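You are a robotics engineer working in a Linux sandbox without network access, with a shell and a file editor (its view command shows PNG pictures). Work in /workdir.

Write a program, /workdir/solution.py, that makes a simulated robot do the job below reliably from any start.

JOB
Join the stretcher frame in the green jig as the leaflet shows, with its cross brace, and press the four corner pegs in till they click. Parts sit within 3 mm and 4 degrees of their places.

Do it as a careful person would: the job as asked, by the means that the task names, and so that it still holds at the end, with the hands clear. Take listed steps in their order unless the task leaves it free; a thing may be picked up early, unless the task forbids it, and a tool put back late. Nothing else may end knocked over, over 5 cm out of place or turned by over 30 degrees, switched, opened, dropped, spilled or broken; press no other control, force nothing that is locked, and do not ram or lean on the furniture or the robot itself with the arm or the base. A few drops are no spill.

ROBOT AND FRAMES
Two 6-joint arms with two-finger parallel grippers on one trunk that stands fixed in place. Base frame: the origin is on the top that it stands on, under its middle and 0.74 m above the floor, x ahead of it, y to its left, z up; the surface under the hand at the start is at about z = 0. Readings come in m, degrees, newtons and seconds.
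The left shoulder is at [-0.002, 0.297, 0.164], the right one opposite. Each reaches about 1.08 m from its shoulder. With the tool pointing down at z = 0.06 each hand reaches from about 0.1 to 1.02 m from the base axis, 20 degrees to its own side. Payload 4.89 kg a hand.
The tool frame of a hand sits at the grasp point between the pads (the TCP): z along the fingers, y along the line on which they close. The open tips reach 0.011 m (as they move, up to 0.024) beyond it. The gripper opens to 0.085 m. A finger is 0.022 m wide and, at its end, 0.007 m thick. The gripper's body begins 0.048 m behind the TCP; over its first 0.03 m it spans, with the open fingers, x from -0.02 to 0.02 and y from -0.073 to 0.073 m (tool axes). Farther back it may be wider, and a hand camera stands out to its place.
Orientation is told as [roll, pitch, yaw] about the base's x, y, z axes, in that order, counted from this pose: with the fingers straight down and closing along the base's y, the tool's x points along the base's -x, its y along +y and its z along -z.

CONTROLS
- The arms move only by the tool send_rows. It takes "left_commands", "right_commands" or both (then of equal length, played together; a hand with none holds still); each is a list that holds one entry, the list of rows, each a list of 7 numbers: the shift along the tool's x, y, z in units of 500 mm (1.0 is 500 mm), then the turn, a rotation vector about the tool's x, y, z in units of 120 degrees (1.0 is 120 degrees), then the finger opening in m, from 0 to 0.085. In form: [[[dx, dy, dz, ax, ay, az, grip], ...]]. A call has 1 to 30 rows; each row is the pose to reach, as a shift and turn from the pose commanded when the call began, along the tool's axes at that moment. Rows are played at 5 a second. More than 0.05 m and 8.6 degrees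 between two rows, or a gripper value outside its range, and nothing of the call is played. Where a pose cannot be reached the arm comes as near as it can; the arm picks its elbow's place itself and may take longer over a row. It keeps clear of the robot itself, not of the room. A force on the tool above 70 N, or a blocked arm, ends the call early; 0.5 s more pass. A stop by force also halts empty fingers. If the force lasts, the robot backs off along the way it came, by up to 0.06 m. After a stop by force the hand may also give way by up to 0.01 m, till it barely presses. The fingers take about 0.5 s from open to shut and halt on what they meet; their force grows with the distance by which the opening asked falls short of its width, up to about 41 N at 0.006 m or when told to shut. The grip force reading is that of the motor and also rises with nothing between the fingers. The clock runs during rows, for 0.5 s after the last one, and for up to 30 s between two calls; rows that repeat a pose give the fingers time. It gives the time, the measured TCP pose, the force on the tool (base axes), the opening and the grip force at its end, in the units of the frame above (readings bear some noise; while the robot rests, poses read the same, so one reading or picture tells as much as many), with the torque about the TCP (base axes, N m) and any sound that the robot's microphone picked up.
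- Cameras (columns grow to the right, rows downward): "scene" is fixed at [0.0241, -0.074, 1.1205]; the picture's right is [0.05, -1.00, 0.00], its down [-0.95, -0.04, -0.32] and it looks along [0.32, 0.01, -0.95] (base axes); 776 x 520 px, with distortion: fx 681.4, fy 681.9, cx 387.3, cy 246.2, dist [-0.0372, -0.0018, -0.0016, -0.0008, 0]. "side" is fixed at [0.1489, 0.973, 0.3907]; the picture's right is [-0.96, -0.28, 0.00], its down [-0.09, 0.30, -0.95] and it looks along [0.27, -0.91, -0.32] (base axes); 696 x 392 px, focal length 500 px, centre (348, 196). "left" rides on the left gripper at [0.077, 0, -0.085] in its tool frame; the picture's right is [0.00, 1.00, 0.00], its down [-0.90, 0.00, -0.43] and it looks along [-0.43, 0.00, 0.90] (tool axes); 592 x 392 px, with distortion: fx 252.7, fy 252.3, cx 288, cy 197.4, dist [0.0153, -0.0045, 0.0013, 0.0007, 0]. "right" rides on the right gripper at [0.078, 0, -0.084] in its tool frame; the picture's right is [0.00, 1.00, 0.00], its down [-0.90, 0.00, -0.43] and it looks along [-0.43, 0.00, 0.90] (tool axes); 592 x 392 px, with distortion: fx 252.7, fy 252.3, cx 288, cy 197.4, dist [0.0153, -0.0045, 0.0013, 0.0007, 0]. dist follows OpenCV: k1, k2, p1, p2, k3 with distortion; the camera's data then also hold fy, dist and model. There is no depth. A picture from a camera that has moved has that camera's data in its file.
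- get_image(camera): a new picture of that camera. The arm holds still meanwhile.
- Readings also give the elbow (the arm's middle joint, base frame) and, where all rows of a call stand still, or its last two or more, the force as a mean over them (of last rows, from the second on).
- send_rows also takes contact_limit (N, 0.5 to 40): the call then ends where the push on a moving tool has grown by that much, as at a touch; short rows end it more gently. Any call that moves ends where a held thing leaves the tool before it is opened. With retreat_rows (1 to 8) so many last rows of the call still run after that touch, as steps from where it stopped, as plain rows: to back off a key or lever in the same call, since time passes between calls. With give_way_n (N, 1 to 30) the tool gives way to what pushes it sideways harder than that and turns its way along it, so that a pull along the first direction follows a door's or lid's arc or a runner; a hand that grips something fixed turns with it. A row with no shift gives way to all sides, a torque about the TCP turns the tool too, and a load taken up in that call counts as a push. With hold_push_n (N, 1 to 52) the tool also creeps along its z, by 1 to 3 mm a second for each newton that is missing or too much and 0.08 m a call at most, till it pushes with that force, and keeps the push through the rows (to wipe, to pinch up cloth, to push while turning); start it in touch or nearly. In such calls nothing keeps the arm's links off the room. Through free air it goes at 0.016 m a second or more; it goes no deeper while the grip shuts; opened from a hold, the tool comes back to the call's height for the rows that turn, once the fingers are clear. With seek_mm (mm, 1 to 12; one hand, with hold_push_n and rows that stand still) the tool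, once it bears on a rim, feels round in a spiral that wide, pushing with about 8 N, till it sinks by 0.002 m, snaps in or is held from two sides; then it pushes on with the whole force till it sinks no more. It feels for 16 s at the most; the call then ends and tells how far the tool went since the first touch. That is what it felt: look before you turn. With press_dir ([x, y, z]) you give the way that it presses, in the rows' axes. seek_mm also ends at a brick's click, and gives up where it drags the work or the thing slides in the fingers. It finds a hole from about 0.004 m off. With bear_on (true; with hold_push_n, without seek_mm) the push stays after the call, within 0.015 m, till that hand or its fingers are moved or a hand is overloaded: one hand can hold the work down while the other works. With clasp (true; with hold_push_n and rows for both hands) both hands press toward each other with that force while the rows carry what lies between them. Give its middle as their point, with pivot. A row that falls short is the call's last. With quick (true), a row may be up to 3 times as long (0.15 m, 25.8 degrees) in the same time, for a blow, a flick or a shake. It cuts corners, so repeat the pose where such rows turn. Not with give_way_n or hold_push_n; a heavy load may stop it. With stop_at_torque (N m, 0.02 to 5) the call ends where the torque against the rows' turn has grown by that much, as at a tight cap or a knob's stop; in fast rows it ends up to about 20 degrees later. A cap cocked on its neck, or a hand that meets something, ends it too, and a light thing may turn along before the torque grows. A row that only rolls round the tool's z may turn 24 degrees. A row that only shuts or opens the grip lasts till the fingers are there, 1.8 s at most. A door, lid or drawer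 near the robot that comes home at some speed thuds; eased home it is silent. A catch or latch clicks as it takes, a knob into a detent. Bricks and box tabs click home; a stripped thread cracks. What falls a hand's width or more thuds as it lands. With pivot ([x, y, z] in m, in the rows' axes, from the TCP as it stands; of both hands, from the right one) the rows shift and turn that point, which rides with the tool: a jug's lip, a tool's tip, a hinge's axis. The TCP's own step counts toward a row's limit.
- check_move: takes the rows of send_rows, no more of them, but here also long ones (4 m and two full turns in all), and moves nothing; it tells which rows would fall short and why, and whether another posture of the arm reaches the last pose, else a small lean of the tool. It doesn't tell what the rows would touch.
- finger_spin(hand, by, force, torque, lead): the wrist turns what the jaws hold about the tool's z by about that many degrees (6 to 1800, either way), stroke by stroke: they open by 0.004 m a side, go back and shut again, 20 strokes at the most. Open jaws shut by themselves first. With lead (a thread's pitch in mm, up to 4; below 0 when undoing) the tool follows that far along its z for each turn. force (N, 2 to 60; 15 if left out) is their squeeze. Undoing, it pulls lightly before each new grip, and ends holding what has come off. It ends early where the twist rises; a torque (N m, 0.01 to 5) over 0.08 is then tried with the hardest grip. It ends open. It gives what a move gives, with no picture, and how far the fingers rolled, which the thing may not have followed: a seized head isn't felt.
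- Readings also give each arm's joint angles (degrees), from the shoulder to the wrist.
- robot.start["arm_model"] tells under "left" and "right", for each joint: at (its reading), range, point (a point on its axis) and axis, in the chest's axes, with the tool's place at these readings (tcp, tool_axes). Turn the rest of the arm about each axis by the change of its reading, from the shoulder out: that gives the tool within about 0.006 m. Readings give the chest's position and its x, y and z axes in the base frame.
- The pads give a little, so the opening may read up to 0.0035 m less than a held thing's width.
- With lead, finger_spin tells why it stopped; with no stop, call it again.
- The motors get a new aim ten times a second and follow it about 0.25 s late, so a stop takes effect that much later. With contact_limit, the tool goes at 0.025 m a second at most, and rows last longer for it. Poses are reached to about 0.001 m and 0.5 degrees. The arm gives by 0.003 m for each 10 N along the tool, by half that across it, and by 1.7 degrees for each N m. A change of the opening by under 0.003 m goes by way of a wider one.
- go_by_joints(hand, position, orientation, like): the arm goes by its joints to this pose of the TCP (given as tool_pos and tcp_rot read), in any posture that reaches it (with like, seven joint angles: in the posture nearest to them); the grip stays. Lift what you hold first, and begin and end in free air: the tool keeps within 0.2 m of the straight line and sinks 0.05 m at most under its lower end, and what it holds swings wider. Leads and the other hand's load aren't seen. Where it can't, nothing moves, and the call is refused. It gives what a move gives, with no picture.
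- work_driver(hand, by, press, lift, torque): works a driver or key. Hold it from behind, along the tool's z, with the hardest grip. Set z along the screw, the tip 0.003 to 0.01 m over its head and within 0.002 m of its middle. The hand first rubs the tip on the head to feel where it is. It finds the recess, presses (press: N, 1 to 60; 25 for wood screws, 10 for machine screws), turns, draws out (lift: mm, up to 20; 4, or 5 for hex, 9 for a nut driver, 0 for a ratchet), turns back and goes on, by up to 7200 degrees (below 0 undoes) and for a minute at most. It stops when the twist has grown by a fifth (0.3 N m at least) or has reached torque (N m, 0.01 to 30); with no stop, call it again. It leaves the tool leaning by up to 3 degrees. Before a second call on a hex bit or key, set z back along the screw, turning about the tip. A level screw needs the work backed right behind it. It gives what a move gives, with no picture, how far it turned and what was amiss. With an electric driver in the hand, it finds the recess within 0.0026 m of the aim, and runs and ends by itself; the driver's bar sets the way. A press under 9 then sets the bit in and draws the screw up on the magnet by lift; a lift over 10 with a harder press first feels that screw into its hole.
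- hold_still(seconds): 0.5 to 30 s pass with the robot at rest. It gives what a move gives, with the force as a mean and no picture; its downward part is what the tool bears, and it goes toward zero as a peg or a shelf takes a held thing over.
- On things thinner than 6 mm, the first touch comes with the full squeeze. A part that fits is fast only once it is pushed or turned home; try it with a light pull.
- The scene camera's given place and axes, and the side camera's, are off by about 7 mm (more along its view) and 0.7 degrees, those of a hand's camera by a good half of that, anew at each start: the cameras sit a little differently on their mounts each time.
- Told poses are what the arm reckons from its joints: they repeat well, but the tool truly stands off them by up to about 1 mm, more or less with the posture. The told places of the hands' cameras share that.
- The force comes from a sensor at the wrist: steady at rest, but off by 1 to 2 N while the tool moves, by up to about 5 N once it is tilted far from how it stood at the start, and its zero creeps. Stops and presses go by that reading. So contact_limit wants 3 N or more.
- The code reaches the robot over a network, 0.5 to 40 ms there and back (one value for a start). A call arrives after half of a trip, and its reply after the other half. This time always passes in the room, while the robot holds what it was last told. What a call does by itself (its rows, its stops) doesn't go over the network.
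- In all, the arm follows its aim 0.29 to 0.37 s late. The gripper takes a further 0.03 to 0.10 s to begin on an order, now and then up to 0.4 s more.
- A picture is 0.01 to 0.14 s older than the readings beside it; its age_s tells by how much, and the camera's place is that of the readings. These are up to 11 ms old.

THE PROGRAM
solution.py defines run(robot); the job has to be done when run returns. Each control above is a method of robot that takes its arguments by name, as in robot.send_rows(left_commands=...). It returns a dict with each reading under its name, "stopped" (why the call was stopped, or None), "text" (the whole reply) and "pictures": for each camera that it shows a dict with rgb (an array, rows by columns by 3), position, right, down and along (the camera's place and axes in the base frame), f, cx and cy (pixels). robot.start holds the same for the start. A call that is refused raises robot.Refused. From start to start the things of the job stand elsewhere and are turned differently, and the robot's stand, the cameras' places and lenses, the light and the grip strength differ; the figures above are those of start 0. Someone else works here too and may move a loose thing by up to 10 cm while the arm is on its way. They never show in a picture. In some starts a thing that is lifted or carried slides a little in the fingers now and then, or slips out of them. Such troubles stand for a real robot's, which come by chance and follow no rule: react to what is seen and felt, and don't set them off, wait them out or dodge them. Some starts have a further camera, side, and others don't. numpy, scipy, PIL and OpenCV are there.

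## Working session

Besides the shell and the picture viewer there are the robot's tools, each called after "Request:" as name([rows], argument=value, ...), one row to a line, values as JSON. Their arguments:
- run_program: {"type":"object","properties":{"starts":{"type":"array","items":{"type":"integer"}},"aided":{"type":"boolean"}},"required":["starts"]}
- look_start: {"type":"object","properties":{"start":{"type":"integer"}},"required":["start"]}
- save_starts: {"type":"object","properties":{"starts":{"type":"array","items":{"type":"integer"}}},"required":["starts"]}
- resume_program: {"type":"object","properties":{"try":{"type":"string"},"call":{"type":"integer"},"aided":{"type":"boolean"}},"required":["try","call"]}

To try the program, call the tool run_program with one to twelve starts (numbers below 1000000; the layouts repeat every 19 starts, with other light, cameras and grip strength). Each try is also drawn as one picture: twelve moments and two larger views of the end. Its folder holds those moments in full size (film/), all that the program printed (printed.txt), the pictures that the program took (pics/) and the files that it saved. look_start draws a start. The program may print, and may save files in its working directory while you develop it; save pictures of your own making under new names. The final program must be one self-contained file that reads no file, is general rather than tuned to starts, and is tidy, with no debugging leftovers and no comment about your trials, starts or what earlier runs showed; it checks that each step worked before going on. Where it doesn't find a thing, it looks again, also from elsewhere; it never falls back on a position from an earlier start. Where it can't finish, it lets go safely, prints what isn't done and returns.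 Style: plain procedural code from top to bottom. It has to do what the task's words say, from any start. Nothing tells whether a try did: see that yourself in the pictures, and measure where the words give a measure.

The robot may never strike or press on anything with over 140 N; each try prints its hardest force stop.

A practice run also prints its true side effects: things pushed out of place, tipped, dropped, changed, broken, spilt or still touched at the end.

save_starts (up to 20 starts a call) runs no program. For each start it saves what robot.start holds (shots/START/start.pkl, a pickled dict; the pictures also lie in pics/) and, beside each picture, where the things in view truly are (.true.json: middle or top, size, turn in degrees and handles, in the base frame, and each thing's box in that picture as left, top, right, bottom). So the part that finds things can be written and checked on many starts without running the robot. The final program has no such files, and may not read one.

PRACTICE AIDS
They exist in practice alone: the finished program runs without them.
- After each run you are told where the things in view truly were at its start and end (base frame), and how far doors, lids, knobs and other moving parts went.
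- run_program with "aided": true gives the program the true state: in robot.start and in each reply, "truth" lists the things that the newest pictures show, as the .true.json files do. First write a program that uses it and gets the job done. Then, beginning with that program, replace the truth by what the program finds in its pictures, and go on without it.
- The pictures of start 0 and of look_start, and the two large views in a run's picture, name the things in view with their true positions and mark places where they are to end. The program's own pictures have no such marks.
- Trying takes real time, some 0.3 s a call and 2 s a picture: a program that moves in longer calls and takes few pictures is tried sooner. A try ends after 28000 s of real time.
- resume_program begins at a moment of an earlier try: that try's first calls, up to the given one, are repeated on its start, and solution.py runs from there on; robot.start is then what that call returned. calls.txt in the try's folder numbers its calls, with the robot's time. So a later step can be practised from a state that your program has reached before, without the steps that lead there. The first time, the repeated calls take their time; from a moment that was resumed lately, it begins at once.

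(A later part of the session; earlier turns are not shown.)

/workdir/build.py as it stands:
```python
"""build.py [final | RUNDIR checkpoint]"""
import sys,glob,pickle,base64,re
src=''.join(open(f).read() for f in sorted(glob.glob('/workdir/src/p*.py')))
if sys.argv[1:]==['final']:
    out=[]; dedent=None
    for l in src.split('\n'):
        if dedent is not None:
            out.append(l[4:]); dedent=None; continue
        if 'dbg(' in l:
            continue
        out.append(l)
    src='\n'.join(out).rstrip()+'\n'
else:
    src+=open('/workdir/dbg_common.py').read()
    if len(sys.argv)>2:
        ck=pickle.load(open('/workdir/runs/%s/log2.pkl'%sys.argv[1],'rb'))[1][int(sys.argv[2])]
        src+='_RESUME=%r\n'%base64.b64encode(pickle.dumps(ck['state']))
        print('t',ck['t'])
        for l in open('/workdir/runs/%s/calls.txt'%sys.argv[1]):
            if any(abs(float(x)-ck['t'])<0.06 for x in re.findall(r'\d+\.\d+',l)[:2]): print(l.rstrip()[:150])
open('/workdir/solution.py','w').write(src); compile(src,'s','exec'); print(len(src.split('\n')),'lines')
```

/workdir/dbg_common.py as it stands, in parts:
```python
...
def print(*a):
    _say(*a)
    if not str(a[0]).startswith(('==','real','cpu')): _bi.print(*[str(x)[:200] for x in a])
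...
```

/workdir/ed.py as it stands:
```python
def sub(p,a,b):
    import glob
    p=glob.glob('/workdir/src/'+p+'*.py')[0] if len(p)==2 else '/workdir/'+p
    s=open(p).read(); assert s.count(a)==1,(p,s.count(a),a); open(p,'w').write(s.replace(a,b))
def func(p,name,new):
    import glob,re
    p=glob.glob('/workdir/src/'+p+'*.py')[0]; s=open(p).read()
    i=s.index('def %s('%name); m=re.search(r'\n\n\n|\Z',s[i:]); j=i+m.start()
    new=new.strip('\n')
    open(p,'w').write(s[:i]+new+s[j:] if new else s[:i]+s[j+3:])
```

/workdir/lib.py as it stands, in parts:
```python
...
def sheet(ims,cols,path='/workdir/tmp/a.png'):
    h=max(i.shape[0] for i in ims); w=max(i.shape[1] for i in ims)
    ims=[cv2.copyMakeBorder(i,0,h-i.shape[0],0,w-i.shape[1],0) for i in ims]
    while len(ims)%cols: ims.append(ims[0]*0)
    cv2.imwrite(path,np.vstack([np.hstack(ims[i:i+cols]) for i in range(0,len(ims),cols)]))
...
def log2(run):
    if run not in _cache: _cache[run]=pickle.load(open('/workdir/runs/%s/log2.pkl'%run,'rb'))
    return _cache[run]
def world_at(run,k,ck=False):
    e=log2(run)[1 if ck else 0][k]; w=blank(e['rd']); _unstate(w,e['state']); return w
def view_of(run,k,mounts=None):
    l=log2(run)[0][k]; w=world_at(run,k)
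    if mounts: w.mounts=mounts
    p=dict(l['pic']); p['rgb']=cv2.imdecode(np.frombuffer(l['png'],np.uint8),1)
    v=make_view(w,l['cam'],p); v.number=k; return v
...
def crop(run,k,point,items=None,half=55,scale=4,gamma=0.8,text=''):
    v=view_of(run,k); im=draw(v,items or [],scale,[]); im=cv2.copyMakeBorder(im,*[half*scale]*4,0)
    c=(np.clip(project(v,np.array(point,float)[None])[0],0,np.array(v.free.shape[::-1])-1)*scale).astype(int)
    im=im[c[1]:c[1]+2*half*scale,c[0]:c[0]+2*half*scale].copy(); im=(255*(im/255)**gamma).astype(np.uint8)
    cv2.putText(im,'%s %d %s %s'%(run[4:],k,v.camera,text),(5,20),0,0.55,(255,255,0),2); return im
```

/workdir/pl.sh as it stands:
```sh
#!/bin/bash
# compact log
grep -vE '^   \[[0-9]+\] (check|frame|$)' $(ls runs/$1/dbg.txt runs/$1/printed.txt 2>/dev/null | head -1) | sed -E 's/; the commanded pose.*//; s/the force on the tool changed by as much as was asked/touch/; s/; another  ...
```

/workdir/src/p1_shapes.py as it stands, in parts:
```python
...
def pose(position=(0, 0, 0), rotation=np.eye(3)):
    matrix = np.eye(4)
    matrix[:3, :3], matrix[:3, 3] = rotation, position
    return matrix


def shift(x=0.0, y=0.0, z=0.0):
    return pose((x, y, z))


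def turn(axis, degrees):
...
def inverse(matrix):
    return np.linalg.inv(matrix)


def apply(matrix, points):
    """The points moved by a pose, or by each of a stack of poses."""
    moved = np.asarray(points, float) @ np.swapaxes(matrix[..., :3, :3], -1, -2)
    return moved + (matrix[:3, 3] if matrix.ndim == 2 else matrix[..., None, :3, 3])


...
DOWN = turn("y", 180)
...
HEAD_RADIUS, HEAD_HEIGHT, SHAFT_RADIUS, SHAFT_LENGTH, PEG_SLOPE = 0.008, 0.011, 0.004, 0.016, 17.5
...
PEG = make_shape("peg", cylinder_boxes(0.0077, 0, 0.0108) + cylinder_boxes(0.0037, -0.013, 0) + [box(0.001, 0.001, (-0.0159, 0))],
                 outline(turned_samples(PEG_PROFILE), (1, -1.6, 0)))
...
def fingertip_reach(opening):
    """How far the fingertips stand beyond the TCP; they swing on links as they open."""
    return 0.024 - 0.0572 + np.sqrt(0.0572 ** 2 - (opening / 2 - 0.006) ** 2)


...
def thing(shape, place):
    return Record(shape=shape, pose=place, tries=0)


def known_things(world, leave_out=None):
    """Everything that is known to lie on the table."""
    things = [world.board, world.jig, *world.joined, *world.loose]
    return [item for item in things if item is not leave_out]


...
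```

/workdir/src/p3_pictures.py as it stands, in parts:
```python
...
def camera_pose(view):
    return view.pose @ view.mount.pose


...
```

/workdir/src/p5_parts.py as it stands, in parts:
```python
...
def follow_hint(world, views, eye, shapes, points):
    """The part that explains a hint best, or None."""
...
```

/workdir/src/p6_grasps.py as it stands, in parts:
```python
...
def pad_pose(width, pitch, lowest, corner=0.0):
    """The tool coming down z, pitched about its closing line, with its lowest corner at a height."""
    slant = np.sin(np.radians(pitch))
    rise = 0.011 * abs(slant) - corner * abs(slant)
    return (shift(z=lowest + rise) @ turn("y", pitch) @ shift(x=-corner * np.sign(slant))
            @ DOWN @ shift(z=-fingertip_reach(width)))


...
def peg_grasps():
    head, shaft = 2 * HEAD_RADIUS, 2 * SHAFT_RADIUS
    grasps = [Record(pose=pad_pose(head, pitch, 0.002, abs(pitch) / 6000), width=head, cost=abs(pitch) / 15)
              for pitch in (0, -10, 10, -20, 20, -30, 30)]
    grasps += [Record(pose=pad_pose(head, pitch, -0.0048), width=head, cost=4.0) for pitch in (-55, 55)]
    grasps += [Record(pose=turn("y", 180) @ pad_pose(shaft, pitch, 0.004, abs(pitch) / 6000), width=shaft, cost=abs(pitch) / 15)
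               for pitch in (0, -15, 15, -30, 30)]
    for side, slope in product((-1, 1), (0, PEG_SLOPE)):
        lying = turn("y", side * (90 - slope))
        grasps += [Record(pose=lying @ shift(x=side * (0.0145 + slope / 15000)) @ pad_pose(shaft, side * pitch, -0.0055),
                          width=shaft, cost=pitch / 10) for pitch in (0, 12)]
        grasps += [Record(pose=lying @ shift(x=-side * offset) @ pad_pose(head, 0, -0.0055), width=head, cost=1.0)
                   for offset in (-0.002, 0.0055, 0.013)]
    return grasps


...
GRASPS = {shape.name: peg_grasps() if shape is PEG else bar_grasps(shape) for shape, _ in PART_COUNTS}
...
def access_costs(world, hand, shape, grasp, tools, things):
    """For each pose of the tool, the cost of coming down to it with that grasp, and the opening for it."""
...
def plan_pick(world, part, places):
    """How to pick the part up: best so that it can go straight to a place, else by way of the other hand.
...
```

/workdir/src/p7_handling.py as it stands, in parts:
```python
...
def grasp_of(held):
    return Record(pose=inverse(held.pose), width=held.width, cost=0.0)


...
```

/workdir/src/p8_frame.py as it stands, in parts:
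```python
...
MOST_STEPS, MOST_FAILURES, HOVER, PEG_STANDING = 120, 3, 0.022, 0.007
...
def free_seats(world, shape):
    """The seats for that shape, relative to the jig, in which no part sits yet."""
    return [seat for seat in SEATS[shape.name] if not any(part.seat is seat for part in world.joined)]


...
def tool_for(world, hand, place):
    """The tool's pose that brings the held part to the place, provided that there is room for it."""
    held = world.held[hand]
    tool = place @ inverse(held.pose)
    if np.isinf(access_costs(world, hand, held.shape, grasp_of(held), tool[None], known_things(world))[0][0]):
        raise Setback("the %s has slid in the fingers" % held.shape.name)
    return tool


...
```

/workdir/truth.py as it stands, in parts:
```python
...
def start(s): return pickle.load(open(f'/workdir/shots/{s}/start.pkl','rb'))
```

```bash
cd /workdir && awk '$0 ~ /t ?=? ?(35[0-9]|36[0-9])\./' runs/015_start13/calls.txt | cut -c1-200 | head -20; head -3 runs/015_start13/calls.txt | cut -c1-200; python - <<'E'
from lib import *
r='015_start13'
for k in (41,42,49,50): print(k,{a:b for a,b in log2(r)[0][k]['rd'].items() if a.startswith('left') and 'joint' not in a or a in('t','heard','stopped')})
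for k in range(len(log2(r)[1])):
    c=log2(r)[1][k]
    if any(c['state']['held'].values()): print('ck',k,{a:b for a,b in c['rd'].items() if a in('t','heard','stopped','left_finger_gap','left_grip_force','right_finger_gap','right_grip_force','left_ft_force')})
E
for s in 11 15; do ./pl.sh 015_start$s 150 | grep -B6 'has left the' | grep -v '^=='; done
```

```text
1 0.1 s get_image
2 0.8 s check_move
3 3.3 s send_rows
41 {'stopped': None, 't': 352.4, 'left_tool_pos': [0.3883, 0.372, 0.108], 'left_tcp_rot': [0.1, -0.2, 103.0], 'left_ft_force': [-0.2, 1.0, 0.5], 'left_mean force': [0.1, 0.95, 0.35], 'left_moment': [-0.14, -0.05, 0.01], 'left_finger_gap': 0.0369, 'left_grip_force': 0.0, 'left_elbow': [-0.0529, 0.3819, 0.572]}
42 {'stopped': None, 't': 363.4, 'left_tool_pos': [0.3875, 0.3718, 0.1075], 'left_tcp_rot': [0.2, -0.2, 102.5], 'left_ft_force': [0.6, 0.0, 0.7], 'left_mean force': [0.03, -0.05, 0.68], 'left_moment': [0.0, 0.08, -0.01], 'left_finger_gap': 0.0, 'left_grip_force': 27.3, 'left_elbow': [-0.0528, 0.3822, 0.572]}
49 {'stopped': None, 't': 400.6, 'left_tool_pos': [0.3896, 0.3923, 0.1082], 'left_tcp_rot': [0.1, 0.0, -70.3], 'left_ft_force': [-0.2, 0.2, 1.0], 'left_mean force': [-0.16, 0.47, 0.71], 'left_moment': [-0.04, -0.04, 0.0], 'left_finger_gap': 0.0359, 'left_grip_force': 0.0, 'left_elbow': [-0.0531, 0.3729, 0.5711]}
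50 {'stopped': None, 't': 411.5, 'left_tool_pos': [0.3894, 0.3925, 0.1076], 'left_tcp_rot': [0.1, -0.1, -70.3], 'left_ft_force': [0.3, 0.3, -0.1], 'left_mean force': [-0.06, 0.37, 0.19], 'left_moment': [-0.05, 0.03, -0.03], 'left_finger_gap': 0.0, 'left_grip_force': 26.3, 'left_elbow': [-0.0532, 0.3729, 0.5712]}
ck 3 {'stopped': None, 't': 162.9, 'left_ft_force': [0.0, 0.1, 0.4], 'left_finger_gap': 0.0851, 'left_grip_force': 0.1, 'right_finger_gap': 0.0319, 'right_grip_force': 32.5}
ck 6 {'stopped': None, 't': 234.4, 'left_ft_force': [-0.2, 0.0, 0.0], 'left_finger_gap': 0.0319, 'left_grip_force': 32.9, 'right_finger_gap': 0.0464, 'right_grip_force': 0.0}
ck 9 {'stopped': None, 't': 304.7, 'left_ft_force': [0.5, 0.2, -0.2], 'left_finger_gap': 0.022, 'left_grip_force': 32.8, 'right_finger_gap': 0.0464, 'right_grip_force': 0.2}
ck 10 {'stopped': 'stopped in row 8 (left hand): the held thing left the tool; the commanded pose is now the measured one', 't': 311.0, 'left_ft_force': [-0.5, 0.8, 0.0], 'left_finger_gap': 0.0, 'left_grip_force': 25.2, 'right_finger_gap': 0.0464, 'right_grip_force': 0.0}
ck 13 {'stopped': None, 't': 363.4, 'left_ft_force': [0.6, 0.0, 0.7], 'left_finger_gap': 0.0, 'left_grip_force': 27.3, 'right_finger_gap': 0.0851, 'right_grip_force': 0.0}
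ck 14 {'stopped': None, 't': 363.4, 'left_ft_force': [0.6, 0.0, 0.7], 'left_finger_gap': 0.0, 'left_grip_force': 27.3, 'right_finger_gap': 0.0851, 'right_grip_force': 0.0}
ck 17 {'stopped': None, 't': 411.5, 'left_ft_force': [0.3, 0.3, -0.1], 'left_finger_gap': 0.0, 'left_grip_force': 26.3, 'right_finger_gap': 0.0851, 'right_grip_force': 0.1}
ck 18 {'stopped': None, 't': 411.5, 'left_ft_force': [0.3, 0.3, -0.1], 'left_finger_gap': 0.0, 'left_grip_force': 26.3, 'right_finger_gap': 0.0851, 'right_grip_force': 0.1}
 [151] pick long bar [0.359 0.3686 0.023 ] [-0. 0. 1.] fit 0.86 left cost 0.9 0.046
 [159] hover 0.93 94 mm [-0.3 0.8 0. ] deg [-0. -0. -0.1]
PLAY left 5 short by [0.0009 0.1 ] joints [-14.6, -15.0, 0.0, 140.1, 125.0, 89.9, 165.6] other [ -8. -12. 104. 92. 90. 0.] 
 stopped in row 7 (left hand): the held thing left the tool
Setback: the left hand was stopped: stopped in row 7 (left hand): the held thing left the tool
The long bar has left the fingers.
--
 [338] pick cross brace [0.3479 0.4915 0.023 ] [-0. -0. 1.] fit 0.91 left cost 0.6 0.036
 [345] hover 0.89 42 mm [-0.6 -0.3 0. ] deg [-0. -0. -0.1]
PLAY left 5 short by [0.0004 0. ] joints [-40.2, -25.9, 0.0, 146.0, 120.3, 89.9, 14.6] other [ -8. -12. 104. 92. 90. 0.] 
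 stopped in row 7 (left hand): the held thing left the tool
Setback: the left hand was stopped: stopped in row 7 (left hand): the held thing left the tool
The cross brace has left the fingers.
 [769] held 83 [0.93 0.43 0.62 0.65] 22 mm [-0.2 -0.5 0.2] deg [ 0.1 -0.3 -0.3]
 [769] place left [ 0.111 -0.0855 0.018 ] cost 0.0 0.03 [[ 10. -0. 134. 133. 90. -6.]]
PLAY left 23 short by [ 0.4556 45.141 ] joints [54.8, 34.1, 0.0, 76.7, 110.9, 89.9, -7.0] other [98. 2. 21. 23. 90. 0.] 
 stopped in row 8 (left hand): the held thing left the tool
Setback: the left arm was stopped: stopped in row 8 (left hand): the held thing left the tool
The peg has left the fingers.
```

```bash
cd /workdir && cat > tmp/tilt1.py <<'E'
from lib import *
import lib
r='015_start5'
for k in (75,79,83,87,91,95):
    w=world_at(r,k); old=[p for p in w.loose if p.shape is PEG and p.pose[0,3]>.48][0]; w.loose=[p for p in w.loose if p is not old]
    vs=[view_of(r,k),view_of(r,k+1)]
    p=follow_hint(w,vs,camera_pose(vs[-1])[:3,3],(PEG,),apply(old.pose,[(0,0,.004)])); print(k,p and (p.pose[:3,3],p.pose[2,:3].round(2),round(p.fit,2)))
p.tries=1; w.loose.append(p)
places=[w.jig.pose@s@shift(z=PEG_STANDING) for s in free_seats(w,PEG)]
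for pos in ((0.491,-0.229),(0.35,-0.15),(0.3,0.35),(0.25,-0.2)):
  for yaw in (0,90,200):
    q=thing(PEG,pose((*pos,p.pose[2,3]),(turn('z',yaw)@p.pose)[:3,:3])); q.tries=1; w.loose=[q]
    t=time.time(); pk=plan_pick(w,q,places)
    print(pos,yaw,pk and (pk.hand,round(pk.cost,1),[i for i,g in enumerate(GRASPS['peg']) if g is pk.grasp],pk.grasp.width,pk.opening,(pk.pose@pk.grasp.pose)[2,2].round(2)),'%.1f s'%(time.time()-t))
E
python tmp/tilt1.py; python build.py
```

```text
75 (array([ 0.4915, -0.2292,  0.0214]), array([ 0.95, -0.  ,  0.3 ]), np.float64(0.94))
79 (array([ 0.4913, -0.2289,  0.0214]), array([0.95, 0.  , 0.3 ]), np.float64(0.94))
83 (array([ 0.4914, -0.2291,  0.0214]), array([ 0.95, -0.  ,  0.3 ]), np.float64(0.93))
87 (array([ 0.4913, -0.229 ,  0.0214]), array([ 0.95, -0.  ,  0.3 ]), np.float64(0.93))
91 (array([ 0.4915, -0.2293,  0.0214]), array([ 0.95, -0.  ,  0.3 ]), np.float64(0.96))
95 (array([ 0.4915, -0.2289,  0.0214]), array([0.95, 0.  , 0.3 ]), np.float64(0.92))
(0.491, -0.229) 0 ('right', np.float64(4.9), [8], 0.016, np.float64(0.03), np.float64(-0.95)) 2.4 s
(0.491, -0.229) 90 ('right', np.float64(4.2), [8], 0.016, np.float64(0.03), np.float64(-0.95)) 2.6 s
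(0.491, -0.229) 200 ('right', np.float64(4.8), [8], 0.016, np.float64(0.03), np.float64(-0.95)) 2.4 s
(0.35, -0.15) 0 ('right', np.float64(4.7), [8], 0.016, np.float64(0.03), np.float64(-0.95)) 2.6 s
(0.35, -0.15) 90 ('right', np.float64(7.3), [8], 0.016, np.float64(0.022), np.float64(-0.93)) 2.6 s
(0.35, -0.15) 200 ('right', np.float64(4.4), [8], 0.016, np.float64(0.03), np.float64(-0.95)) 2.6 s
(0.3, 0.35) 0 ('left', np.float64(6.9), [7], 0.016, np.float64(0.022), np.float64(-0.93)) 2.4 s
(0.3, 0.35) 90 ('right', np.float64(7.2), [8], 0.016, np.float64(0.03), np.float64(-0.95)) 2.4 s
(0.3, 0.35) 200 ('left', np.float64(4.2), [7], 0.016, np.float64(0.03), np.float64(-0.95)) 2.5 s
(0.25, -0.2) 0 ('right', np.float64(4.4), [8], 0.016, np.float64(0.03), np.float64(-0.95)) 2.6 s
(0.25, -0.2) 90 ('left', np.float64(6.4), [7], 0.016, np.float64(0.03), np.float64(-0.95)) 2.6 s
(0.25, -0.2) 200 ('right', np.float64(4.9), [8], 0.016, np.float64(0.03), np.float64(-0.95)) 2.6 s
2007 lines
```

```bash
cd /workdir && python build.py 015_start5 27
```

```text
t 732.0
447 732.0 s send_rows
448 732.0 s get_image
2008 lines
```

Request:
resume_program(try="015_start5", call=448)

```text
start 5: the program crashed; ended at 1232 s after 312 calls; force stops 0; side effects: st peg3 is still touched; picture: runs/016_start5/film.png
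truly, at the start (base frame, m): stretcher jig middle [0.293, 0.002, 0.028], turned 179.0 degrees; long stretcher bar middle [0.359, 0.25, 0.023], turned 0.0 degrees; short stretcher bar middle [0.359, -0.154, 0.023], turned 0.0 degrees; long stretcher bar middle [0.256, 0.322, 0.023], turned -176.0 degrees; short stretcher bar middle [0.491, -0.382, 0.009], turned -176.0 degrees; cross brace middle [0.401, 0.457, 0.021], turned -52.0 degrees; corner peg middle [0.229, -0.403, 0.014], turned 83.0 degrees; corner peg middle [0.198, -0.148, 0.014], turned 76.0 degrees; corner peg middle [0.139, -0.309, 0.008], turned 27.0 degrees; corner peg middle [0.512, -0.31, 0.028], turned -42.0 degrees; stretcher leaflet middle [0.631, 0.029, 0.133], turned -90.0 degrees; stretcher work board middle [0.359, 0.048, 0.016], turned -90.0 degrees
truly, at the end (base frame, m): stretcher jig middle [0.293, 0.002, 0.028], turned 179.0 degrees; long stretcher bar middle [0.294, 0.088, 0.043], turned -1.0 degrees; short stretcher bar middle [0.405, 0.0, 0.043], turned 90.0 degrees; long stretcher bar middle [0.291, -0.083, 0.043], turned -1.0 degrees; short stretcher bar middle [0.182, 0.004, 0.043], turned 89.0 degrees; cross brace middle [0.293, 0.002, 0.043], turned 89.0 degrees; corner peg middle [0.405, 0.086, 0.05], turned -173.0 degrees; corner peg middle [0.183, 0.09, 0.05], turned 91.0 degrees; corner peg middle [0.071, -0.335, 0.008], turned -160.0 degrees; corner peg middle [0.357, -0.203, 0.09], turned -95.0 degrees; stretcher work board middle [0.359, 0.048, 0.016], turned -90.0 degrees; stretcher leaflet middle [0.631, 0.029, 0.133], turned -90.0 degrees
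Setback: the peg has slid in the fingers.
Setback: the peg has slid in the fingers.
Setback: the peg has slid in the fingers.
Setback: the peg has slid in the fingers.
Setback: the peg has slid in the fingers.
Setback: the fingers did not get the peg.
Setback: the peg has slid in the fingers.
Setback: the peg has slid in the fingers.
Setback: the peg has slid in the fingers.
Setback: the peg has slid in the fingers.
Setback: the peg has slid in the fingers.
Setback: the peg has slid in the fingers.
Setback: the peg has slid in the fingers.
Setback: the peg has slid in the fingers.
Setback: the peg has slid in the fingers.
Traceback (most recent call last):
  File "solution.py", line 2002, in run
    try: _run(_Timed(robot))
         ~~~~^^^^^^^^^^^^^^^
  File "solution.py", line 1892, in run
    checkpoint(world)  # dbg(
    ~~~~~~~~~~^^^^^^^
  File "solution.py", line 1961, in checkpoint
    if len(_CK)>_MAXSTALL and len(_CK[-_MAXSTALL]['state']['joined'])>=len(world.joined): raise RuntimeError('stalled')
                                                                                          ^^^^^^^^^^^^^^^^^^^^^^^^^^^^^
RuntimeError: stalled
```

```bash
cd /workdir && ./pl.sh 016_start5 170 | grep -v '^== ck' | head -60
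```

```text
 [741] pick peg [ 0.4914 -0.2292 0.0214] [ 0.95 -0. 0.3 ] fit 0.95 right cost 5.0 0.03
 [761] hover 0.84 38 mm [-0.2 -0.2 -0. ] deg [ 0. -0. -0.]
 [771] held 3 [0.73 0.51 0.3 0.37 0.59] 14 mm [-0.4 0.6 -0.4] deg [-0.6 -0.5 -0.3]
 [771] place right [0.111 0.0855 0.018 ] cost 1.5 0.03 [[ 47. 27. 103. 74. 88. 2.]]
 [778] held 4 [0.77 0.57 0.45 0.4 0.35] 20 mm [ 0.3 -0. -0.1] deg [ 0. -0.3 0. ]
Setback: the peg has slid in the fingers.
 [780] held 5 [0.77 0.58 0.4 0.53 0.55] 21 mm [ 0.1 -0. -0.1] deg [ 0. -0.2 0. ]
 [780] place right [0.111 0.0855 0.018 ] cost 1.7 0.03 [[ 47. 28. 103. 74. 88. 1.]]
 [781] held 6 [0.78 0.53 0.49 0.72 0.73] 18 mm [ 0.1 0. -0.1] deg [-0. -0.3 -0. ]
Setback: the peg has slid in the fingers.
 [783] held 7 [0.79 0.61 0.34 0.63 0.74] 14 mm [ 0.1 0. -0.1] deg [-0. -0.3 -0. ]
 [783] put down at [ 0.2594 -0.2024 0.0216] [1. 0. 0.]
 [818] pick peg [ 0.26 -0.2016 0.0217] [-1. -0. -0.] fit 0.96 right cost 5.2 0.03
 [831] hover 0.90 47 mm [-0. 0. 0.2] deg [-0.1 0. -0. ]
 [842] held 11 [0.88 0.83 0.5 0.4 0.83] 31 mm [ 0.8 0.6 -0.3] deg [-0.1 0.4 0.3]
 [842] place right [-0.111 0.0855 0.018 ] cost 1.5 0.03 [[ -3. 12. 146. 156. 34. -94.]]
 [849] held 12 [0.82 0.49 0.48 0.72 0.49] 34 mm [ 0. -0. 0.1] deg [ 0. -0. -0.]
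Setback: the peg has slid in the fingers.
 [851] held 13 [0.82 0.48 0.47 0.72 0.52] 34 mm [-0. -0. 0.1] deg [ 0. -0. -0.]
 [851] place right [-0.111 0.0855 0.018 ] cost 1.5 0.03 [[ -3. 12. 146. 156. 35. -94.]]
 [853] held 14 [0.77 0.43 0.74 0.5 0.46] 34 mm [-0. 0. 0.1] deg [-0. -0. 0.]
Setback: the peg has slid in the fingers.
 [854] held 15 [0.78 0.74 0.48 0.47 0.44] 36 mm [-0. 0. 0.] deg [-0. 0. 0.]
 [854] place right [-0.111 0.0855 0.018 ] cost 1.5 0.03 [[ -3. 12. 146. 156. 35. -94.]]
 [856] held 16 [0.82 0.48 0.48 0.52 0.71] 31 mm [-0. -0. 0.1] deg [ 0. -0. -0.]
Setback: the peg has slid in the fingers.
 [858] put down at [ 0.3594 -0.2024 0.0216] [-1. -0. 0.]
 [880] pick peg [ 0.14 -0.3106 0.0077] [-0.97 -0.26 -0. ] fit 0.99 left cost 5.0 0.022
 [880] ROBOT DISAGREES right 26 0 [[63.0, -7.0, 134.0, 95.0, 114.0, 3.0], [75.0, -7.0, 94.0, 65.0, 106.0, -2.0], [87.0, -6.0, 54.0, 35.0, 97.0, -6.0]] [ -8. -12. 104. 92.
 [880] ROBOT DISAGREES right 26 0 [[63.0, -7.0, 134.0, 95.0, 114.0, 3.0], [68.0, -5.0, 92.0, 65.0, 110.0, -3.0], [79.0, -2.0, 53.0, 39.0, 102.0, -4.0]] [ -8. -12. 104. 92
 [897] hover 1.00 42 mm [0.1 0.2 0.3] deg [ 0. -0. 0.]
 [907] grip gap 0.0 0.008
Setback: the fingers did not get the peg.
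 [923] forgot peg [ 0.1403 -0.3108 0.0075] 0.00 44
 [923] pick peg [ 0.3603 -0.2038 0.0217] [-1. -0. -0.] fit 0.94 right cost 6.5 0.03
 [934] ROBOT DISAGREES right 27 1 [[98.0, 2.0, 22.0, 24.0, 90.0, -0.0], [67.0, 1.0, 54.0, 37.0, 92.0, 7.0], [34.0, 5.0, 89.0, 65.0, 88.0, 9.0]] [ -8. -12. 104. 92. 90. -0
 [943] hover 0.88 47 mm [-0. -0.1 -0.2] deg [0. 0. 0.]
 [954] held 23 [0.94 0.89 0.84 0.82 0.85] 29 mm [ 0.3 0.7 -0.3] deg [-0.2 0.3 -0.2]
 [954] place right [-0.111 0.0855 0.018 ] cost 1.5 0.03 [[ -3. 12. 146. 156. 35. -93.]]
 [960] held 24 [0.84 0.68 0.63 0.56 0.68] 31 mm [-0.1 -0.1 0.2] deg [ 0. -0.1 -0. ]
Setback: the peg has slid in the fingers.
 [962] held 25 [0.85 0.55 0.77 0.69 0.68] 31 mm [-0.1 -0. 0.2] deg [ 0. -0.2 -0. ]
 [962] place right [-0.111 0.0855 0.018 ] cost 1.5 0.03 [[ -3. 12. 146. 156. 35. -93.]]
 [963] held 26 [0.81 0.74 0.52 0.53 0.5 ] 30 mm [-0. 0.1 0.1] deg [-0. -0.1 0. ]
Setback: the peg has slid in the fingers.
 [965] held 27 [0.84 0.51 0.53 0.74 0.79] 29 mm [-0.1 0. 0.1] deg [-0. -0.1 0. ]
 [965] place right [-0.111 0.0855 0.018 ] cost 1.5 0.03 [[ -3. 12. 146. 156. 35. -93.]]
 [967] held 28 [0.85 0.45 0.73 0.8 0.64] 31 mm [ 0. -0. 0.1] deg [ 0. -0. -0.]
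Setback: the peg has slid in the fingers.
 [968] put down at [ 0.3594 -0.2024 0.0216] [-1. -0. 0.]
 [1010] searched for peg [ 0.1403 -0.3108 0.0075] still missing
 [1021] drag peg [ 0.3592 -0.203 0.0217] [0.0052 0.0193 0. ] right
 [1030] dragged mm [ -0.8 -19.9 -0.4] deg [-0. -0.1 -0.1] [-1.5, -1.1, 4.2]
 [1042] not confirmed peg [ 0.3643 -0.1837 0.0217] None 35
 [1042] found peg [ 0.3592 -0.1933 0.0217] [ 1. 0. -0.] 0.94
 [1072] searched for peg [ 0.3643 -0.1837 0.0217] still missing
 [1093] pick peg [ 0.36 -0.1934 0.0217] [-1. -0. -0.] fit 0.93 right cost 5.0 0.03
 [1098] hover 0.85 47 mm [-0. 0.3 -0.4] deg [-0.1 0. -0. ]
 [1109] held 44 [0.9 0.85 0.85 0.75 0.89] 28 mm [ 0.4 0.1 -0.4] deg [ 0.2 0.5 -0.2]
 [1109] place right [-0.111 0.0855 0.018 ] cost 1.5 0.03 [[ -3. 13. 147. 156. 34. -94.]]
```

```bash
cd /workdir && awk '$2>893 && $2<910' runs/016_start5/calls.txt; awk '$2>616 && $2<632' runs/015_start5/calls.txt; cat > solution.py <<'E'
def run(robot):
    print({k:v for k,v in robot.start.items() if k in('t','left_tool_pos','left_tcp_rot','left_finger_gap')})
    robot.get_image(camera="left"); robot.get_image(camera="right"); robot.get_image(camera="scene")
E
```

```text
549 894.0 s send_rows
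550 897.2 s send_rows
551 897.3 s get_image
552 898.5 s send_rows
553 899.7 s send_rows
554 901.0 s send_rows
555 905.1 s send_rows
556 906.8 s send_rows
557 908.2 s send_rows
558 909.7 s hold_still
377 618.1 s send_rows
378 620.5 s send_rows
379 620.5 s get_image
380 621.8 s send_rows
381 623.0 s send_rows
382 624.2 s send_rows
383 627.4 s send_rows
384 628.8 s send_rows
385 630.2 s send_rows
386 631.7 s hold_still
```

Request:
resume_program(try="016_start5", call=555)

```text
start 5: the program ran to its end; ended at 905 s after 3 calls; force stops 0; side effects: none; picture: runs/017_start5/film.png
truly, at the start (base frame, m): stretcher jig middle [0.293, 0.002, 0.028], turned 179.0 degrees; long stretcher bar middle [0.359, 0.25, 0.023], turned 0.0 degrees; short stretcher bar middle [0.359, -0.154, 0.023], turned 0.0 degrees; long stretcher bar middle [0.256, 0.322, 0.023], turned -176.0 degrees; short stretcher bar middle [0.491, -0.382, 0.009], turned -176.0 degrees; cross brace middle [0.401, 0.457, 0.021], turned -52.0 degrees; corner peg middle [0.229, -0.403, 0.014], turned 83.0 degrees; corner peg middle [0.198, -0.148, 0.014], turned 76.0 degrees; corner peg middle [0.139, -0.309, 0.008], turned 27.0 degrees; corner peg middle [0.512, -0.31, 0.028], turned -42.0 degrees; stretcher leaflet middle [0.631, 0.029, 0.133], turned -90.0 degrees; stretcher work board middle [0.359, 0.048, 0.016], turned -90.0 degrees
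truly, at the end (base frame, m): stretcher jig middle [0.293, 0.002, 0.028], turned 179.0 degrees; long stretcher bar middle [0.294, 0.088, 0.043], turned -1.0 degrees; short stretcher bar middle [0.405, 0.0, 0.043], turned 90.0 degrees; long stretcher bar middle [0.291, -0.083, 0.043], turned -1.0 degrees; short stretcher bar middle [0.182, 0.004, 0.043], turned 89.0 degrees; cross brace middle [0.293, 0.002, 0.043], turned 89.0 degrees; corner peg middle [0.405, 0.086, 0.049], turned -173.0 degrees; corner peg middle [0.183, 0.09, 0.05], turned 91.0 degrees; corner peg middle [0.139, -0.309, 0.008], turned 27.0 degrees; corner peg middle [0.358, -0.204, 0.022], turned -92.0 degrees; stretcher work board middle [0.359, 0.048, 0.016], turned -90.0 degrees
{'t': 905.1, 'left_tool_pos': [0.1403, -0.2956, 0.0314], 'left_tcp_rot': [-15.1, 5.2, -64.5], 'left_finger_gap': 0.0226}
```

```bash
cd /workdir && ls runs/017_start5/pics; python - <<'E'
from lib import *
r='016_start5'
for k in range(17,23): 
    l=log2(r)[0][k]; print(k,l['cam'],l['rd']['t'],l['rd']['left_tool_pos'],l['rd']['left_tcp_rot'])
w=world_at(r,19); p=min(w.loose,key=lambda p:p.pose[0,3]); print(p.pose)
T=pose([0.1403, -0.2956, 0.0314],Rotation.from_euler('xyz',[-15.1, 5.2, -64.5],degrees=True).as_matrix())@DOWN
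print(inverse(T)@p.pose); print(apply(inverse(T)@p.pose,[(0,0,-0.016),(0,0,0),(0,0,0.011)]), fingertip_reach(0.022),fingertip_reach(0.008))
im=cv2.imread(sorted(__import__('glob').glob('runs/017_start5/pics/*left.png'))[-1]); im=cv2.resize((255*(im[120:330,180:400]/255)**0.6).astype(np.uint8),None,fx=3.5,fy=3.5,interpolation=cv2.INTER_CUBIC)
sheet([im,crop(r,19,p.pose[:3,3],[p],half=105,scale=3)],2)
E
```

```text
611_left.json
611_left.png
612_right.json
612_right.png
613_scene.json
613_scene.png
17 right 875.9 [0.4763, 0.3431, 0.3233] [-0.2, -0.2, 8.2]
18 right 879.6 [0.4763, 0.3431, 0.3233] [-0.2, -0.2, 8.2]
19 left 897.2 [0.1576, -0.2856, 0.1072] [-15.1, 5.2, -64.5]
20 left 916.2 [0.3929, -0.2377, 0.1078] [0.0, -0.1, -45.3]
21 left 922.8 [0.3399, -0.1899, 0.1165] [-0.3, -15.2, 150.0]
22 right 943.0 [0.4791, 0.3441, 0.3241] [-0.1, 0.0, 8.0]
[[-0.2306  0.8607  0.4539  0.14  ]
 [-0.1175  0.4384 -0.8911 -0.3106]
 [-0.9659 -0.2588 -0.      0.0077]
 [ 0.      0.      0.      1.    ]]
[[-0.0943  0.0016 -0.9955 -0.0155]
 [ 0.0006  1.      0.0015 -0.0007]
 [ 0.9955 -0.0005 -0.0943  0.0234]
 [ 0.      0.      0.      1.    ]]
[[ 0.0004 -0.0007  0.0249]
 [-0.0155 -0.0007  0.0234]
 [-0.0265 -0.0007  0.0223]] 0.023781049481384604 0.02396502427183951
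```

View /workdir/tmp/a.png

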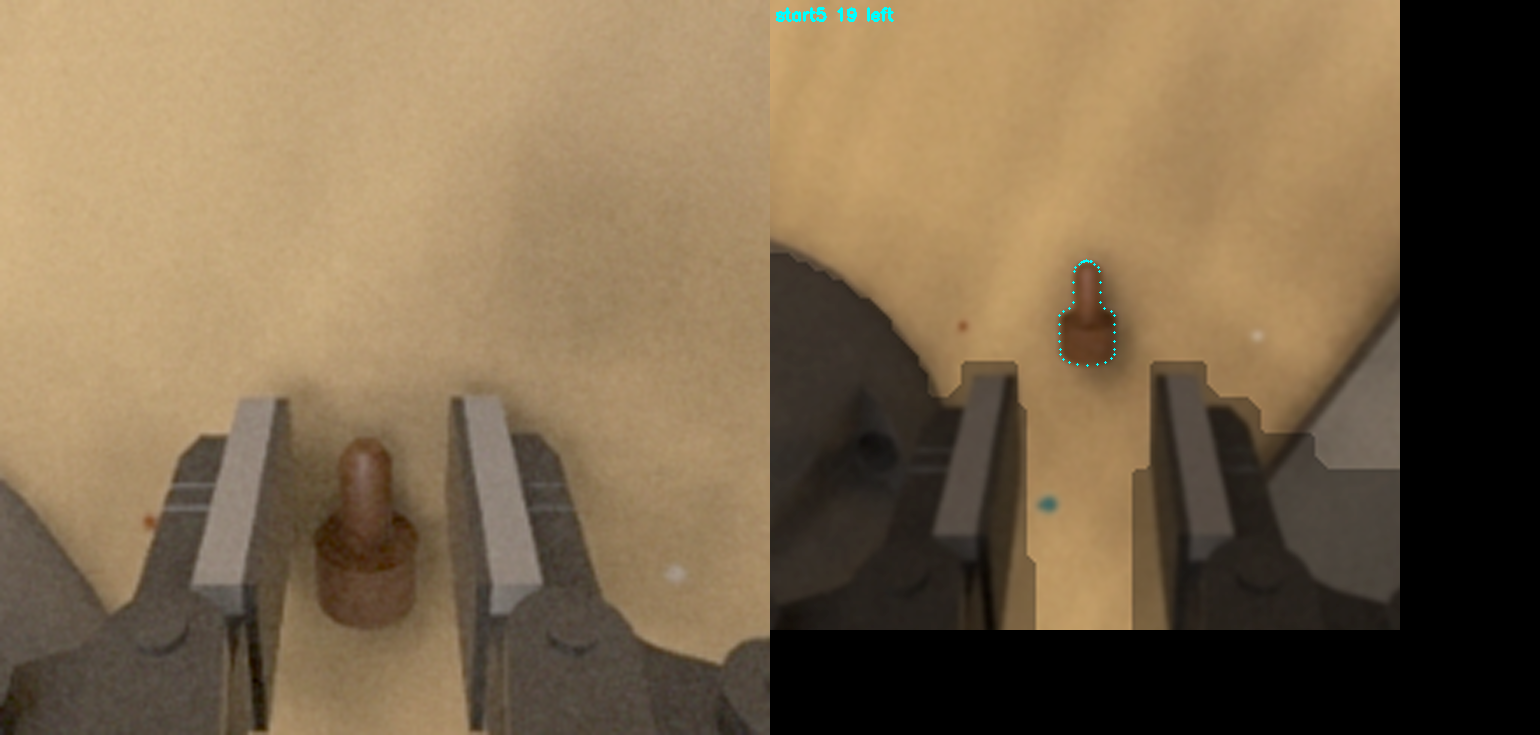

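Request:
resume_program(try="015_start5", call=383)

```text
start 5: the program ran to its end; ended at 627 s after 3 calls; force stops 0; side effects: none; picture: runs/018_start5/film.png
truly, at the start (base frame, m): stretcher jig middle [0.293, 0.002, 0.028], turned 179.0 degrees; long stretcher bar middle [0.359, 0.25, 0.023], turned 0.0 degrees; short stretcher bar middle [0.359, -0.154, 0.023], turned 0.0 degrees; long stretcher bar middle [0.256, 0.322, 0.023], turned -176.0 degrees; short stretcher bar middle [0.491, -0.382, 0.009], turned -176.0 degrees; cross brace middle [0.401, 0.457, 0.021], turned -52.0 degrees; corner peg middle [0.229, -0.403, 0.014], turned 83.0 degrees; corner peg middle [0.198, -0.148, 0.014], turned 76.0 degrees; corner peg middle [0.139, -0.309, 0.008], turned 27.0 degrees; corner peg middle [0.512, -0.31, 0.028], turned -42.0 degrees; stretcher leaflet middle [0.631, 0.029, 0.133], turned -90.0 degrees; stretcher work board middle [0.359, 0.048, 0.016], turned -90.0 degrees
truly, at the end (base frame, m): stretcher jig middle [0.293, 0.002, 0.028], turned 179.0 degrees; long stretcher bar middle [0.294, 0.088, 0.043], turned -1.0 degrees; short stretcher bar middle [0.405, 0.0, 0.043], turned 89.0 degrees; long stretcher bar middle [0.291, -0.083, 0.043], turned -1.0 degrees; short stretcher bar middle [0.182, 0.004, 0.043], turned 89.0 degrees; cross brace middle [0.293, 0.002, 0.043], turned 89.0 degrees; corner peg middle [0.229, -0.403, 0.014], turned 83.0 degrees; corner peg middle [0.183, 0.09, 0.05], turned 91.0 degrees; corner peg middle [0.139, -0.309, 0.008], turned 27.0 degrees; corner peg middle [0.491, -0.231, 0.021], turned 9.0 degrees; stretcher leaflet middle [0.631, 0.029, 0.133], turned -90.0 degrees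; stretcher work board middle [0.359, 0.048, 0.016], turned -90.0 degrees
{'t': 627.4, 'left_tool_pos': [0.4778, 0.3437, 0.324], 'left_tcp_rot': [0.3, 0.3, 7.8], 'left_finger_gap': 0.0851}
```

```bash
cd /workdir && cat solution.py | head -5
```

```text
def run(robot):
    print({k:v for k,v in robot.start.items() if k in('t','left_tool_pos','left_tcp_rot','left_finger_gap')})
    robot.get_image(camera="left"); robot.get_image(camera="right"); robot.get_image(camera="scene")
```

Request:
resume_program(try="015_start5", call=382)

```text
start 5: the program ran to its end; ended at 624 s after 3 calls; force stops 0; side effects: none; picture: runs/019_start5/film.png
truly, at the start (base frame, m): stretcher jig middle [0.293, 0.002, 0.028], turned 179.0 degrees; long stretcher bar middle [0.359, 0.25, 0.023], turned 0.0 degrees; short stretcher bar middle [0.359, -0.154, 0.023], turned 0.0 degrees; long stretcher bar middle [0.256, 0.322, 0.023], turned -176.0 degrees; short stretcher bar middle [0.491, -0.382, 0.009], turned -176.0 degrees; cross brace middle [0.401, 0.457, 0.021], turned -52.0 degrees; corner peg middle [0.229, -0.403, 0.014], turned 83.0 degrees; corner peg middle [0.198, -0.148, 0.014], turned 76.0 degrees; corner peg middle [0.139, -0.309, 0.008], turned 27.0 degrees; corner peg middle [0.512, -0.31, 0.028], turned -42.0 degrees; stretcher leaflet middle [0.631, 0.029, 0.133], turned -90.0 degrees; stretcher work board middle [0.359, 0.048, 0.016], turned -90.0 degrees
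truly, at the end (base frame, m): stretcher jig middle [0.293, 0.002, 0.028], turned 179.0 degrees; long stretcher bar middle [0.294, 0.088, 0.043], turned -1.0 degrees; short stretcher bar middle [0.405, 0.0, 0.043], turned 89.0 degrees; long stretcher bar middle [0.291, -0.083, 0.043], turned -1.0 degrees; short stretcher bar middle [0.182, 0.004, 0.043], turned 89.0 degrees; cross brace middle [0.293, 0.002, 0.043], turned 89.0 degrees; corner peg middle [0.229, -0.403, 0.014], turned 83.0 degrees; corner peg middle [0.183, 0.09, 0.049], turned 91.0 degrees; corner peg middle [0.139, -0.309, 0.008], turned 27.0 degrees; corner peg middle [0.512, -0.31, 0.028], turned -42.0 degrees; stretcher leaflet middle [0.631, 0.029, 0.133], turned -90.0 degrees; stretcher work board middle [0.359, 0.048, 0.016], turned -90.0 degrees
{'t': 624.2, 'left_tool_pos': [0.4778, 0.3437, 0.324], 'left_tcp_rot': [0.3, 0.3, 7.8], 'left_finger_gap': 0.0851}
```

```bash
cd /workdir && python - <<'E'
from ed import *
sub('p8','''    tool = place @ inverse(held.pose)
    if np.isinf(access_costs(world, hand, held.shape, grasp_of(held), tool[None], known_things(world))[0][0]):''','''    tool = place @ inverse(held.pose)
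    release = shift(z=PEG_STANDING * (held.shape is PEG)) @ tool
    if np.isinf(access_costs(world, hand, held.shape, grasp_of(held), release[None], known_things(world))[0][0]):''')
sub('p6','''    for side, slope in product((-1, 1), (0, PEG_SLOPE)):
        lying = turn("y", side * (90 - slope))
        grasps += [Record(pose=lying @ shift(x=side * (0.0145 + slope / 15000)) @ pad_pose(shaft, side * pitch, -0.0055),
                          width=shaft, cost=pitch / 10) for pitch in (0, 12)]
        grasps += [Record(pose=lying @ shift(x=-side * offset) @ pad_pose(head, 0, -0.0055), width=head, cost=1.0)
                   for offset in (-0.002, 0.0055, 0.013)]
''','''    for side, (slope, pitch, offset, cost) in product((-1, 1), ((0, 0, 0.0145, 0), (0, 7, 0.0145, 1.5), (PEG_SLOPE, 0, 0.0155, 2.5))):
        tool = turn("y", side * (90 - slope)) @ shift(x=side * offset) @ pad_pose(shaft, side * pitch, -0.0058)
        grasps.append(Record(pose=tool, width=shaft, cost=cost))
    for side, slope, offset in product((-1, 1), (0, PEG_SLOPE), (-0.002, 0.0055, 0.013)):
        tool = turn("y", side * (90 - slope)) @ shift(x=-side * offset) @ pad_pose(head, 0, -0.0055)
        grasps.append(Record(pose=tool, width=head, cost=1.0 + slope / 20))
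''')
E
cat > tmp/gdepth.py <<'E'
from lib import *
for i,g in enumerate(GRASPS['peg']):
    zs=np.arange(-0.0125,0,0.0005) if g.width<0.01 else np.arange(0,0.0111,0.0005)
    p=apply(inverse(g.pose),[(0,0,z) for z in zs]); tip=fingertip_reach(g.width)
    inside=np.minimum(0.011-np.abs(p[:,0]),tip-p[:,2])
    print(i,g.width,g.cost,'deepest %.1f mm, length in by >1mm %.1f mm'%(inside.max()*1000,(inside>0.001).sum()*0.5))
E
python tmp/gdepth.py; cat t_plan.py | head -30
```

```text
0 0.016 0.0 deepest 9.0 mm, length in by >1mm 8.0 mm
1 0.016 0.6666666666666666 deepest 7.3 mm, length in by >1mm 6.5 mm
2 0.016 0.6666666666666666 deepest 7.3 mm, length in by >1mm 6.5 mm
3 0.016 1.3333333333333333 deepest 6.0 mm, length in by >1mm 5.5 mm
4 0.016 1.3333333333333333 deepest 6.0 mm, length in by >1mm 5.5 mm
5 0.016 2.0 deepest 5.2 mm, length in by >1mm 5.0 mm
6 0.016 2.0 deepest 5.2 mm, length in by >1mm 5.0 mm
7 0.016 4.0 deepest 3.9 mm, length in by >1mm 5.5 mm
8 0.016 4.0 deepest 3.9 mm, length in by >1mm 5.5 mm
9 0.008 0.0 deepest 8.5 mm, length in by >1mm 7.5 mm
10 0.008 1.0 deepest 6.1 mm, length in by >1mm 5.5 mm
11 0.008 1.0 deepest 6.1 mm, length in by >1mm 5.5 mm
12 0.008 2.0 deepest 4.8 mm, length in by >1mm 4.5 mm
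13 0.008 2.0 deepest 4.8 mm, length in by >1mm 4.5 mm
14 0.008 0 deepest 5.8 mm, length in by >1mm 8.0 mm
15 0.008 1.5 deepest 4.2 mm, length in by >1mm 8.0 mm
16 0.008 2.5 deepest 3.2 mm, length in by >1mm 7.0 mm
17 0.008 0 deepest 5.8 mm, length in by >1mm 8.0 mm
18 0.008 1.5 deepest 4.2 mm, length in by >1mm 8.0 mm
19 0.008 2.5 deepest 3.2 mm, length in by >1mm 7.0 mm
20 0.016 1.0 deepest 5.5 mm, length in by >1mm 8.0 mm
21 0.016 1.0 deepest 5.5 mm, length in by >1mm 11.5 mm
22 0.016 1.0 deepest 5.5 mm, length in by >1mm 8.5 mm
23 0.016 1.875 deepest 6.3 mm, length in by >1mm 8.5 mm
24 0.016 1.875 deepest 8.1 mm, length in by >1mm 11.5 mm
25 0.016 1.875 deepest 8.5 mm, length in by >1mm 8.0 mm
26 0.016 1.0 deepest 5.5 mm, length in by >1mm 8.0 mm
27 0.016 1.0 deepest 5.5 mm, length in by >1mm 11.5 mm
28 0.016 1.0 deepest 5.5 mm, length in by >1mm 8.5 mm
29 0.016 1.875 deepest 6.3 mm, length in by >1mm 8.5 mm
30 0.016 1.875 deepest 8.1 mm, length in by >1mm 11.5 mm
31 0.016 1.875 deepest 8.5 mm, length in by >1mm 8.0 mm
from lib import *
import sys
for s in map(int,sys.argv[1:]):
    w=true_world(s); J=w.jig.pose; print('start',s,'board y',w.board.pose[1,3])
    for sh,n in PART_COUNTS:
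        for p in sorted([p for p in w.loose if p.shape is sh],key=lambda p:length(p.pose[:3,3]-J[:3,3])):
            t0=time.time(); seats=free_seats(w,sh); places=[J@x@shift(z=PEG_STANDING*(sh is PEG)) for x in seats]; p.tries=1; i=0
            k=plan_pick(w,p,places); things=known_things(w,p)
            if k is None: print('   DRAG',sh.name,p.true['centre'],p.true['tilt'])
            else:
                a=best_access(w,k.hand,sh,k.grasp,places,things)
                if a: msg='direct %.1f'%a.cost; i=a.place
                else:
                    tk=accesses(w,OTHER[k.hand],sh,places,things); m=plan_meeting(w,k.hand,sh,k.grasp,tk)
                    if m: i=tk[0].place; msg='MEET %.1f %s'%(m.cost,m.pose[:3,3].round(2))
                    else: msg='PUTDOWN (takings %d)'%len(tk)
                T=k.pose@k.grasp.pose
                if not a or k.cost>2.5 or a.cost>2.5: print('  ',sh.name,p.true['centre'],p.true['tilt'],k.hand,'cost %.1f tilt %.0f open %.0f'%(k.cost,np.degrees(np.arccos(-T[2,2].clip(-1,1))),(k.opening-k.grasp.width)*500),msg,'%.1fs'%(time.time()-t0))
            w.loose=[q for q in w.loose if q is not p]; j=thing(sh,J@seats[i]); j.seat=seats[i]; w.joined.append(j)
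            if sh is PEG:
                try: plan_press(w,apply(j.pose,(0,0,HEAD_HEIGHT)),known_things(w,j))
                except Setback: print('   NO PRESS',j.pose[:3,3])
```

```bash
cd /workdir && python build.py 015_start5 27
```

```text
t 732.0
447 732.0 s send_rows
448 732.0 s get_image
2009 lines
```

Request:
resume_program(try="015_start5", call=448)

```text
start 5: the program ran to its end; ended at 1361 s after 390 calls; force stops 0; side effects: none; picture: runs/020_start5/film.png
truly, at the start (base frame, m): stretcher jig middle [0.293, 0.002, 0.028], turned 179.0 degrees; long stretcher bar middle [0.359, 0.25, 0.023], turned 0.0 degrees; short stretcher bar middle [0.359, -0.154, 0.023], turned 0.0 degrees; long stretcher bar middle [0.256, 0.322, 0.023], turned -176.0 degrees; short stretcher bar middle [0.491, -0.382, 0.009], turned -176.0 degrees; cross brace middle [0.401, 0.457, 0.021], turned -52.0 degrees; corner peg middle [0.229, -0.403, 0.014], turned 83.0 degrees; corner peg middle [0.198, -0.148, 0.014], turned 76.0 degrees; corner peg middle [0.139, -0.309, 0.008], turned 27.0 degrees; corner peg middle [0.512, -0.31, 0.028], turned -42.0 degrees; stretcher leaflet middle [0.631, 0.029, 0.133], turned -90.0 degrees; stretcher work board middle [0.359, 0.048, 0.016], turned -90.0 degrees
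truly, at the end (base frame, m): stretcher jig middle [0.293, 0.002, 0.028], turned 179.0 degrees; long stretcher bar middle [0.294, 0.088, 0.043], turned -1.0 degrees; short stretcher bar middle [0.404, -0.001, 0.043], turned 89.0 degrees; long stretcher bar middle [0.292, -0.084, 0.043], turned -1.0 degrees; short stretcher bar middle [0.182, 0.004, 0.043], turned 89.0 degrees; cross brace middle [0.293, 0.002, 0.043], turned 89.0 degrees; corner peg middle [0.405, 0.085, 0.05], turned -173.0 degrees; corner peg middle [0.183, 0.09, 0.05], turned 91.0 degrees; corner peg middle [0.403, -0.086, 0.05], turned 131.0 degrees; corner peg middle [0.181, -0.081, 0.05], turned 121.0 degrees; stretcher leaflet middle [0.631, 0.029, 0.133], turned -90.0 degrees
Setback: there is no clear way for the left arm.
Setback: there is no clear way for the left arm.
Setback: there is no clear way for the left arm.
Setback: there is no clear way for the left arm.
Setback: there is no clear way for the left arm.
Setback: there is no clear way for the left arm.
Setback: the peg has slid in the fingers.
The frame is joined, and its four pegs are pressed home.
```

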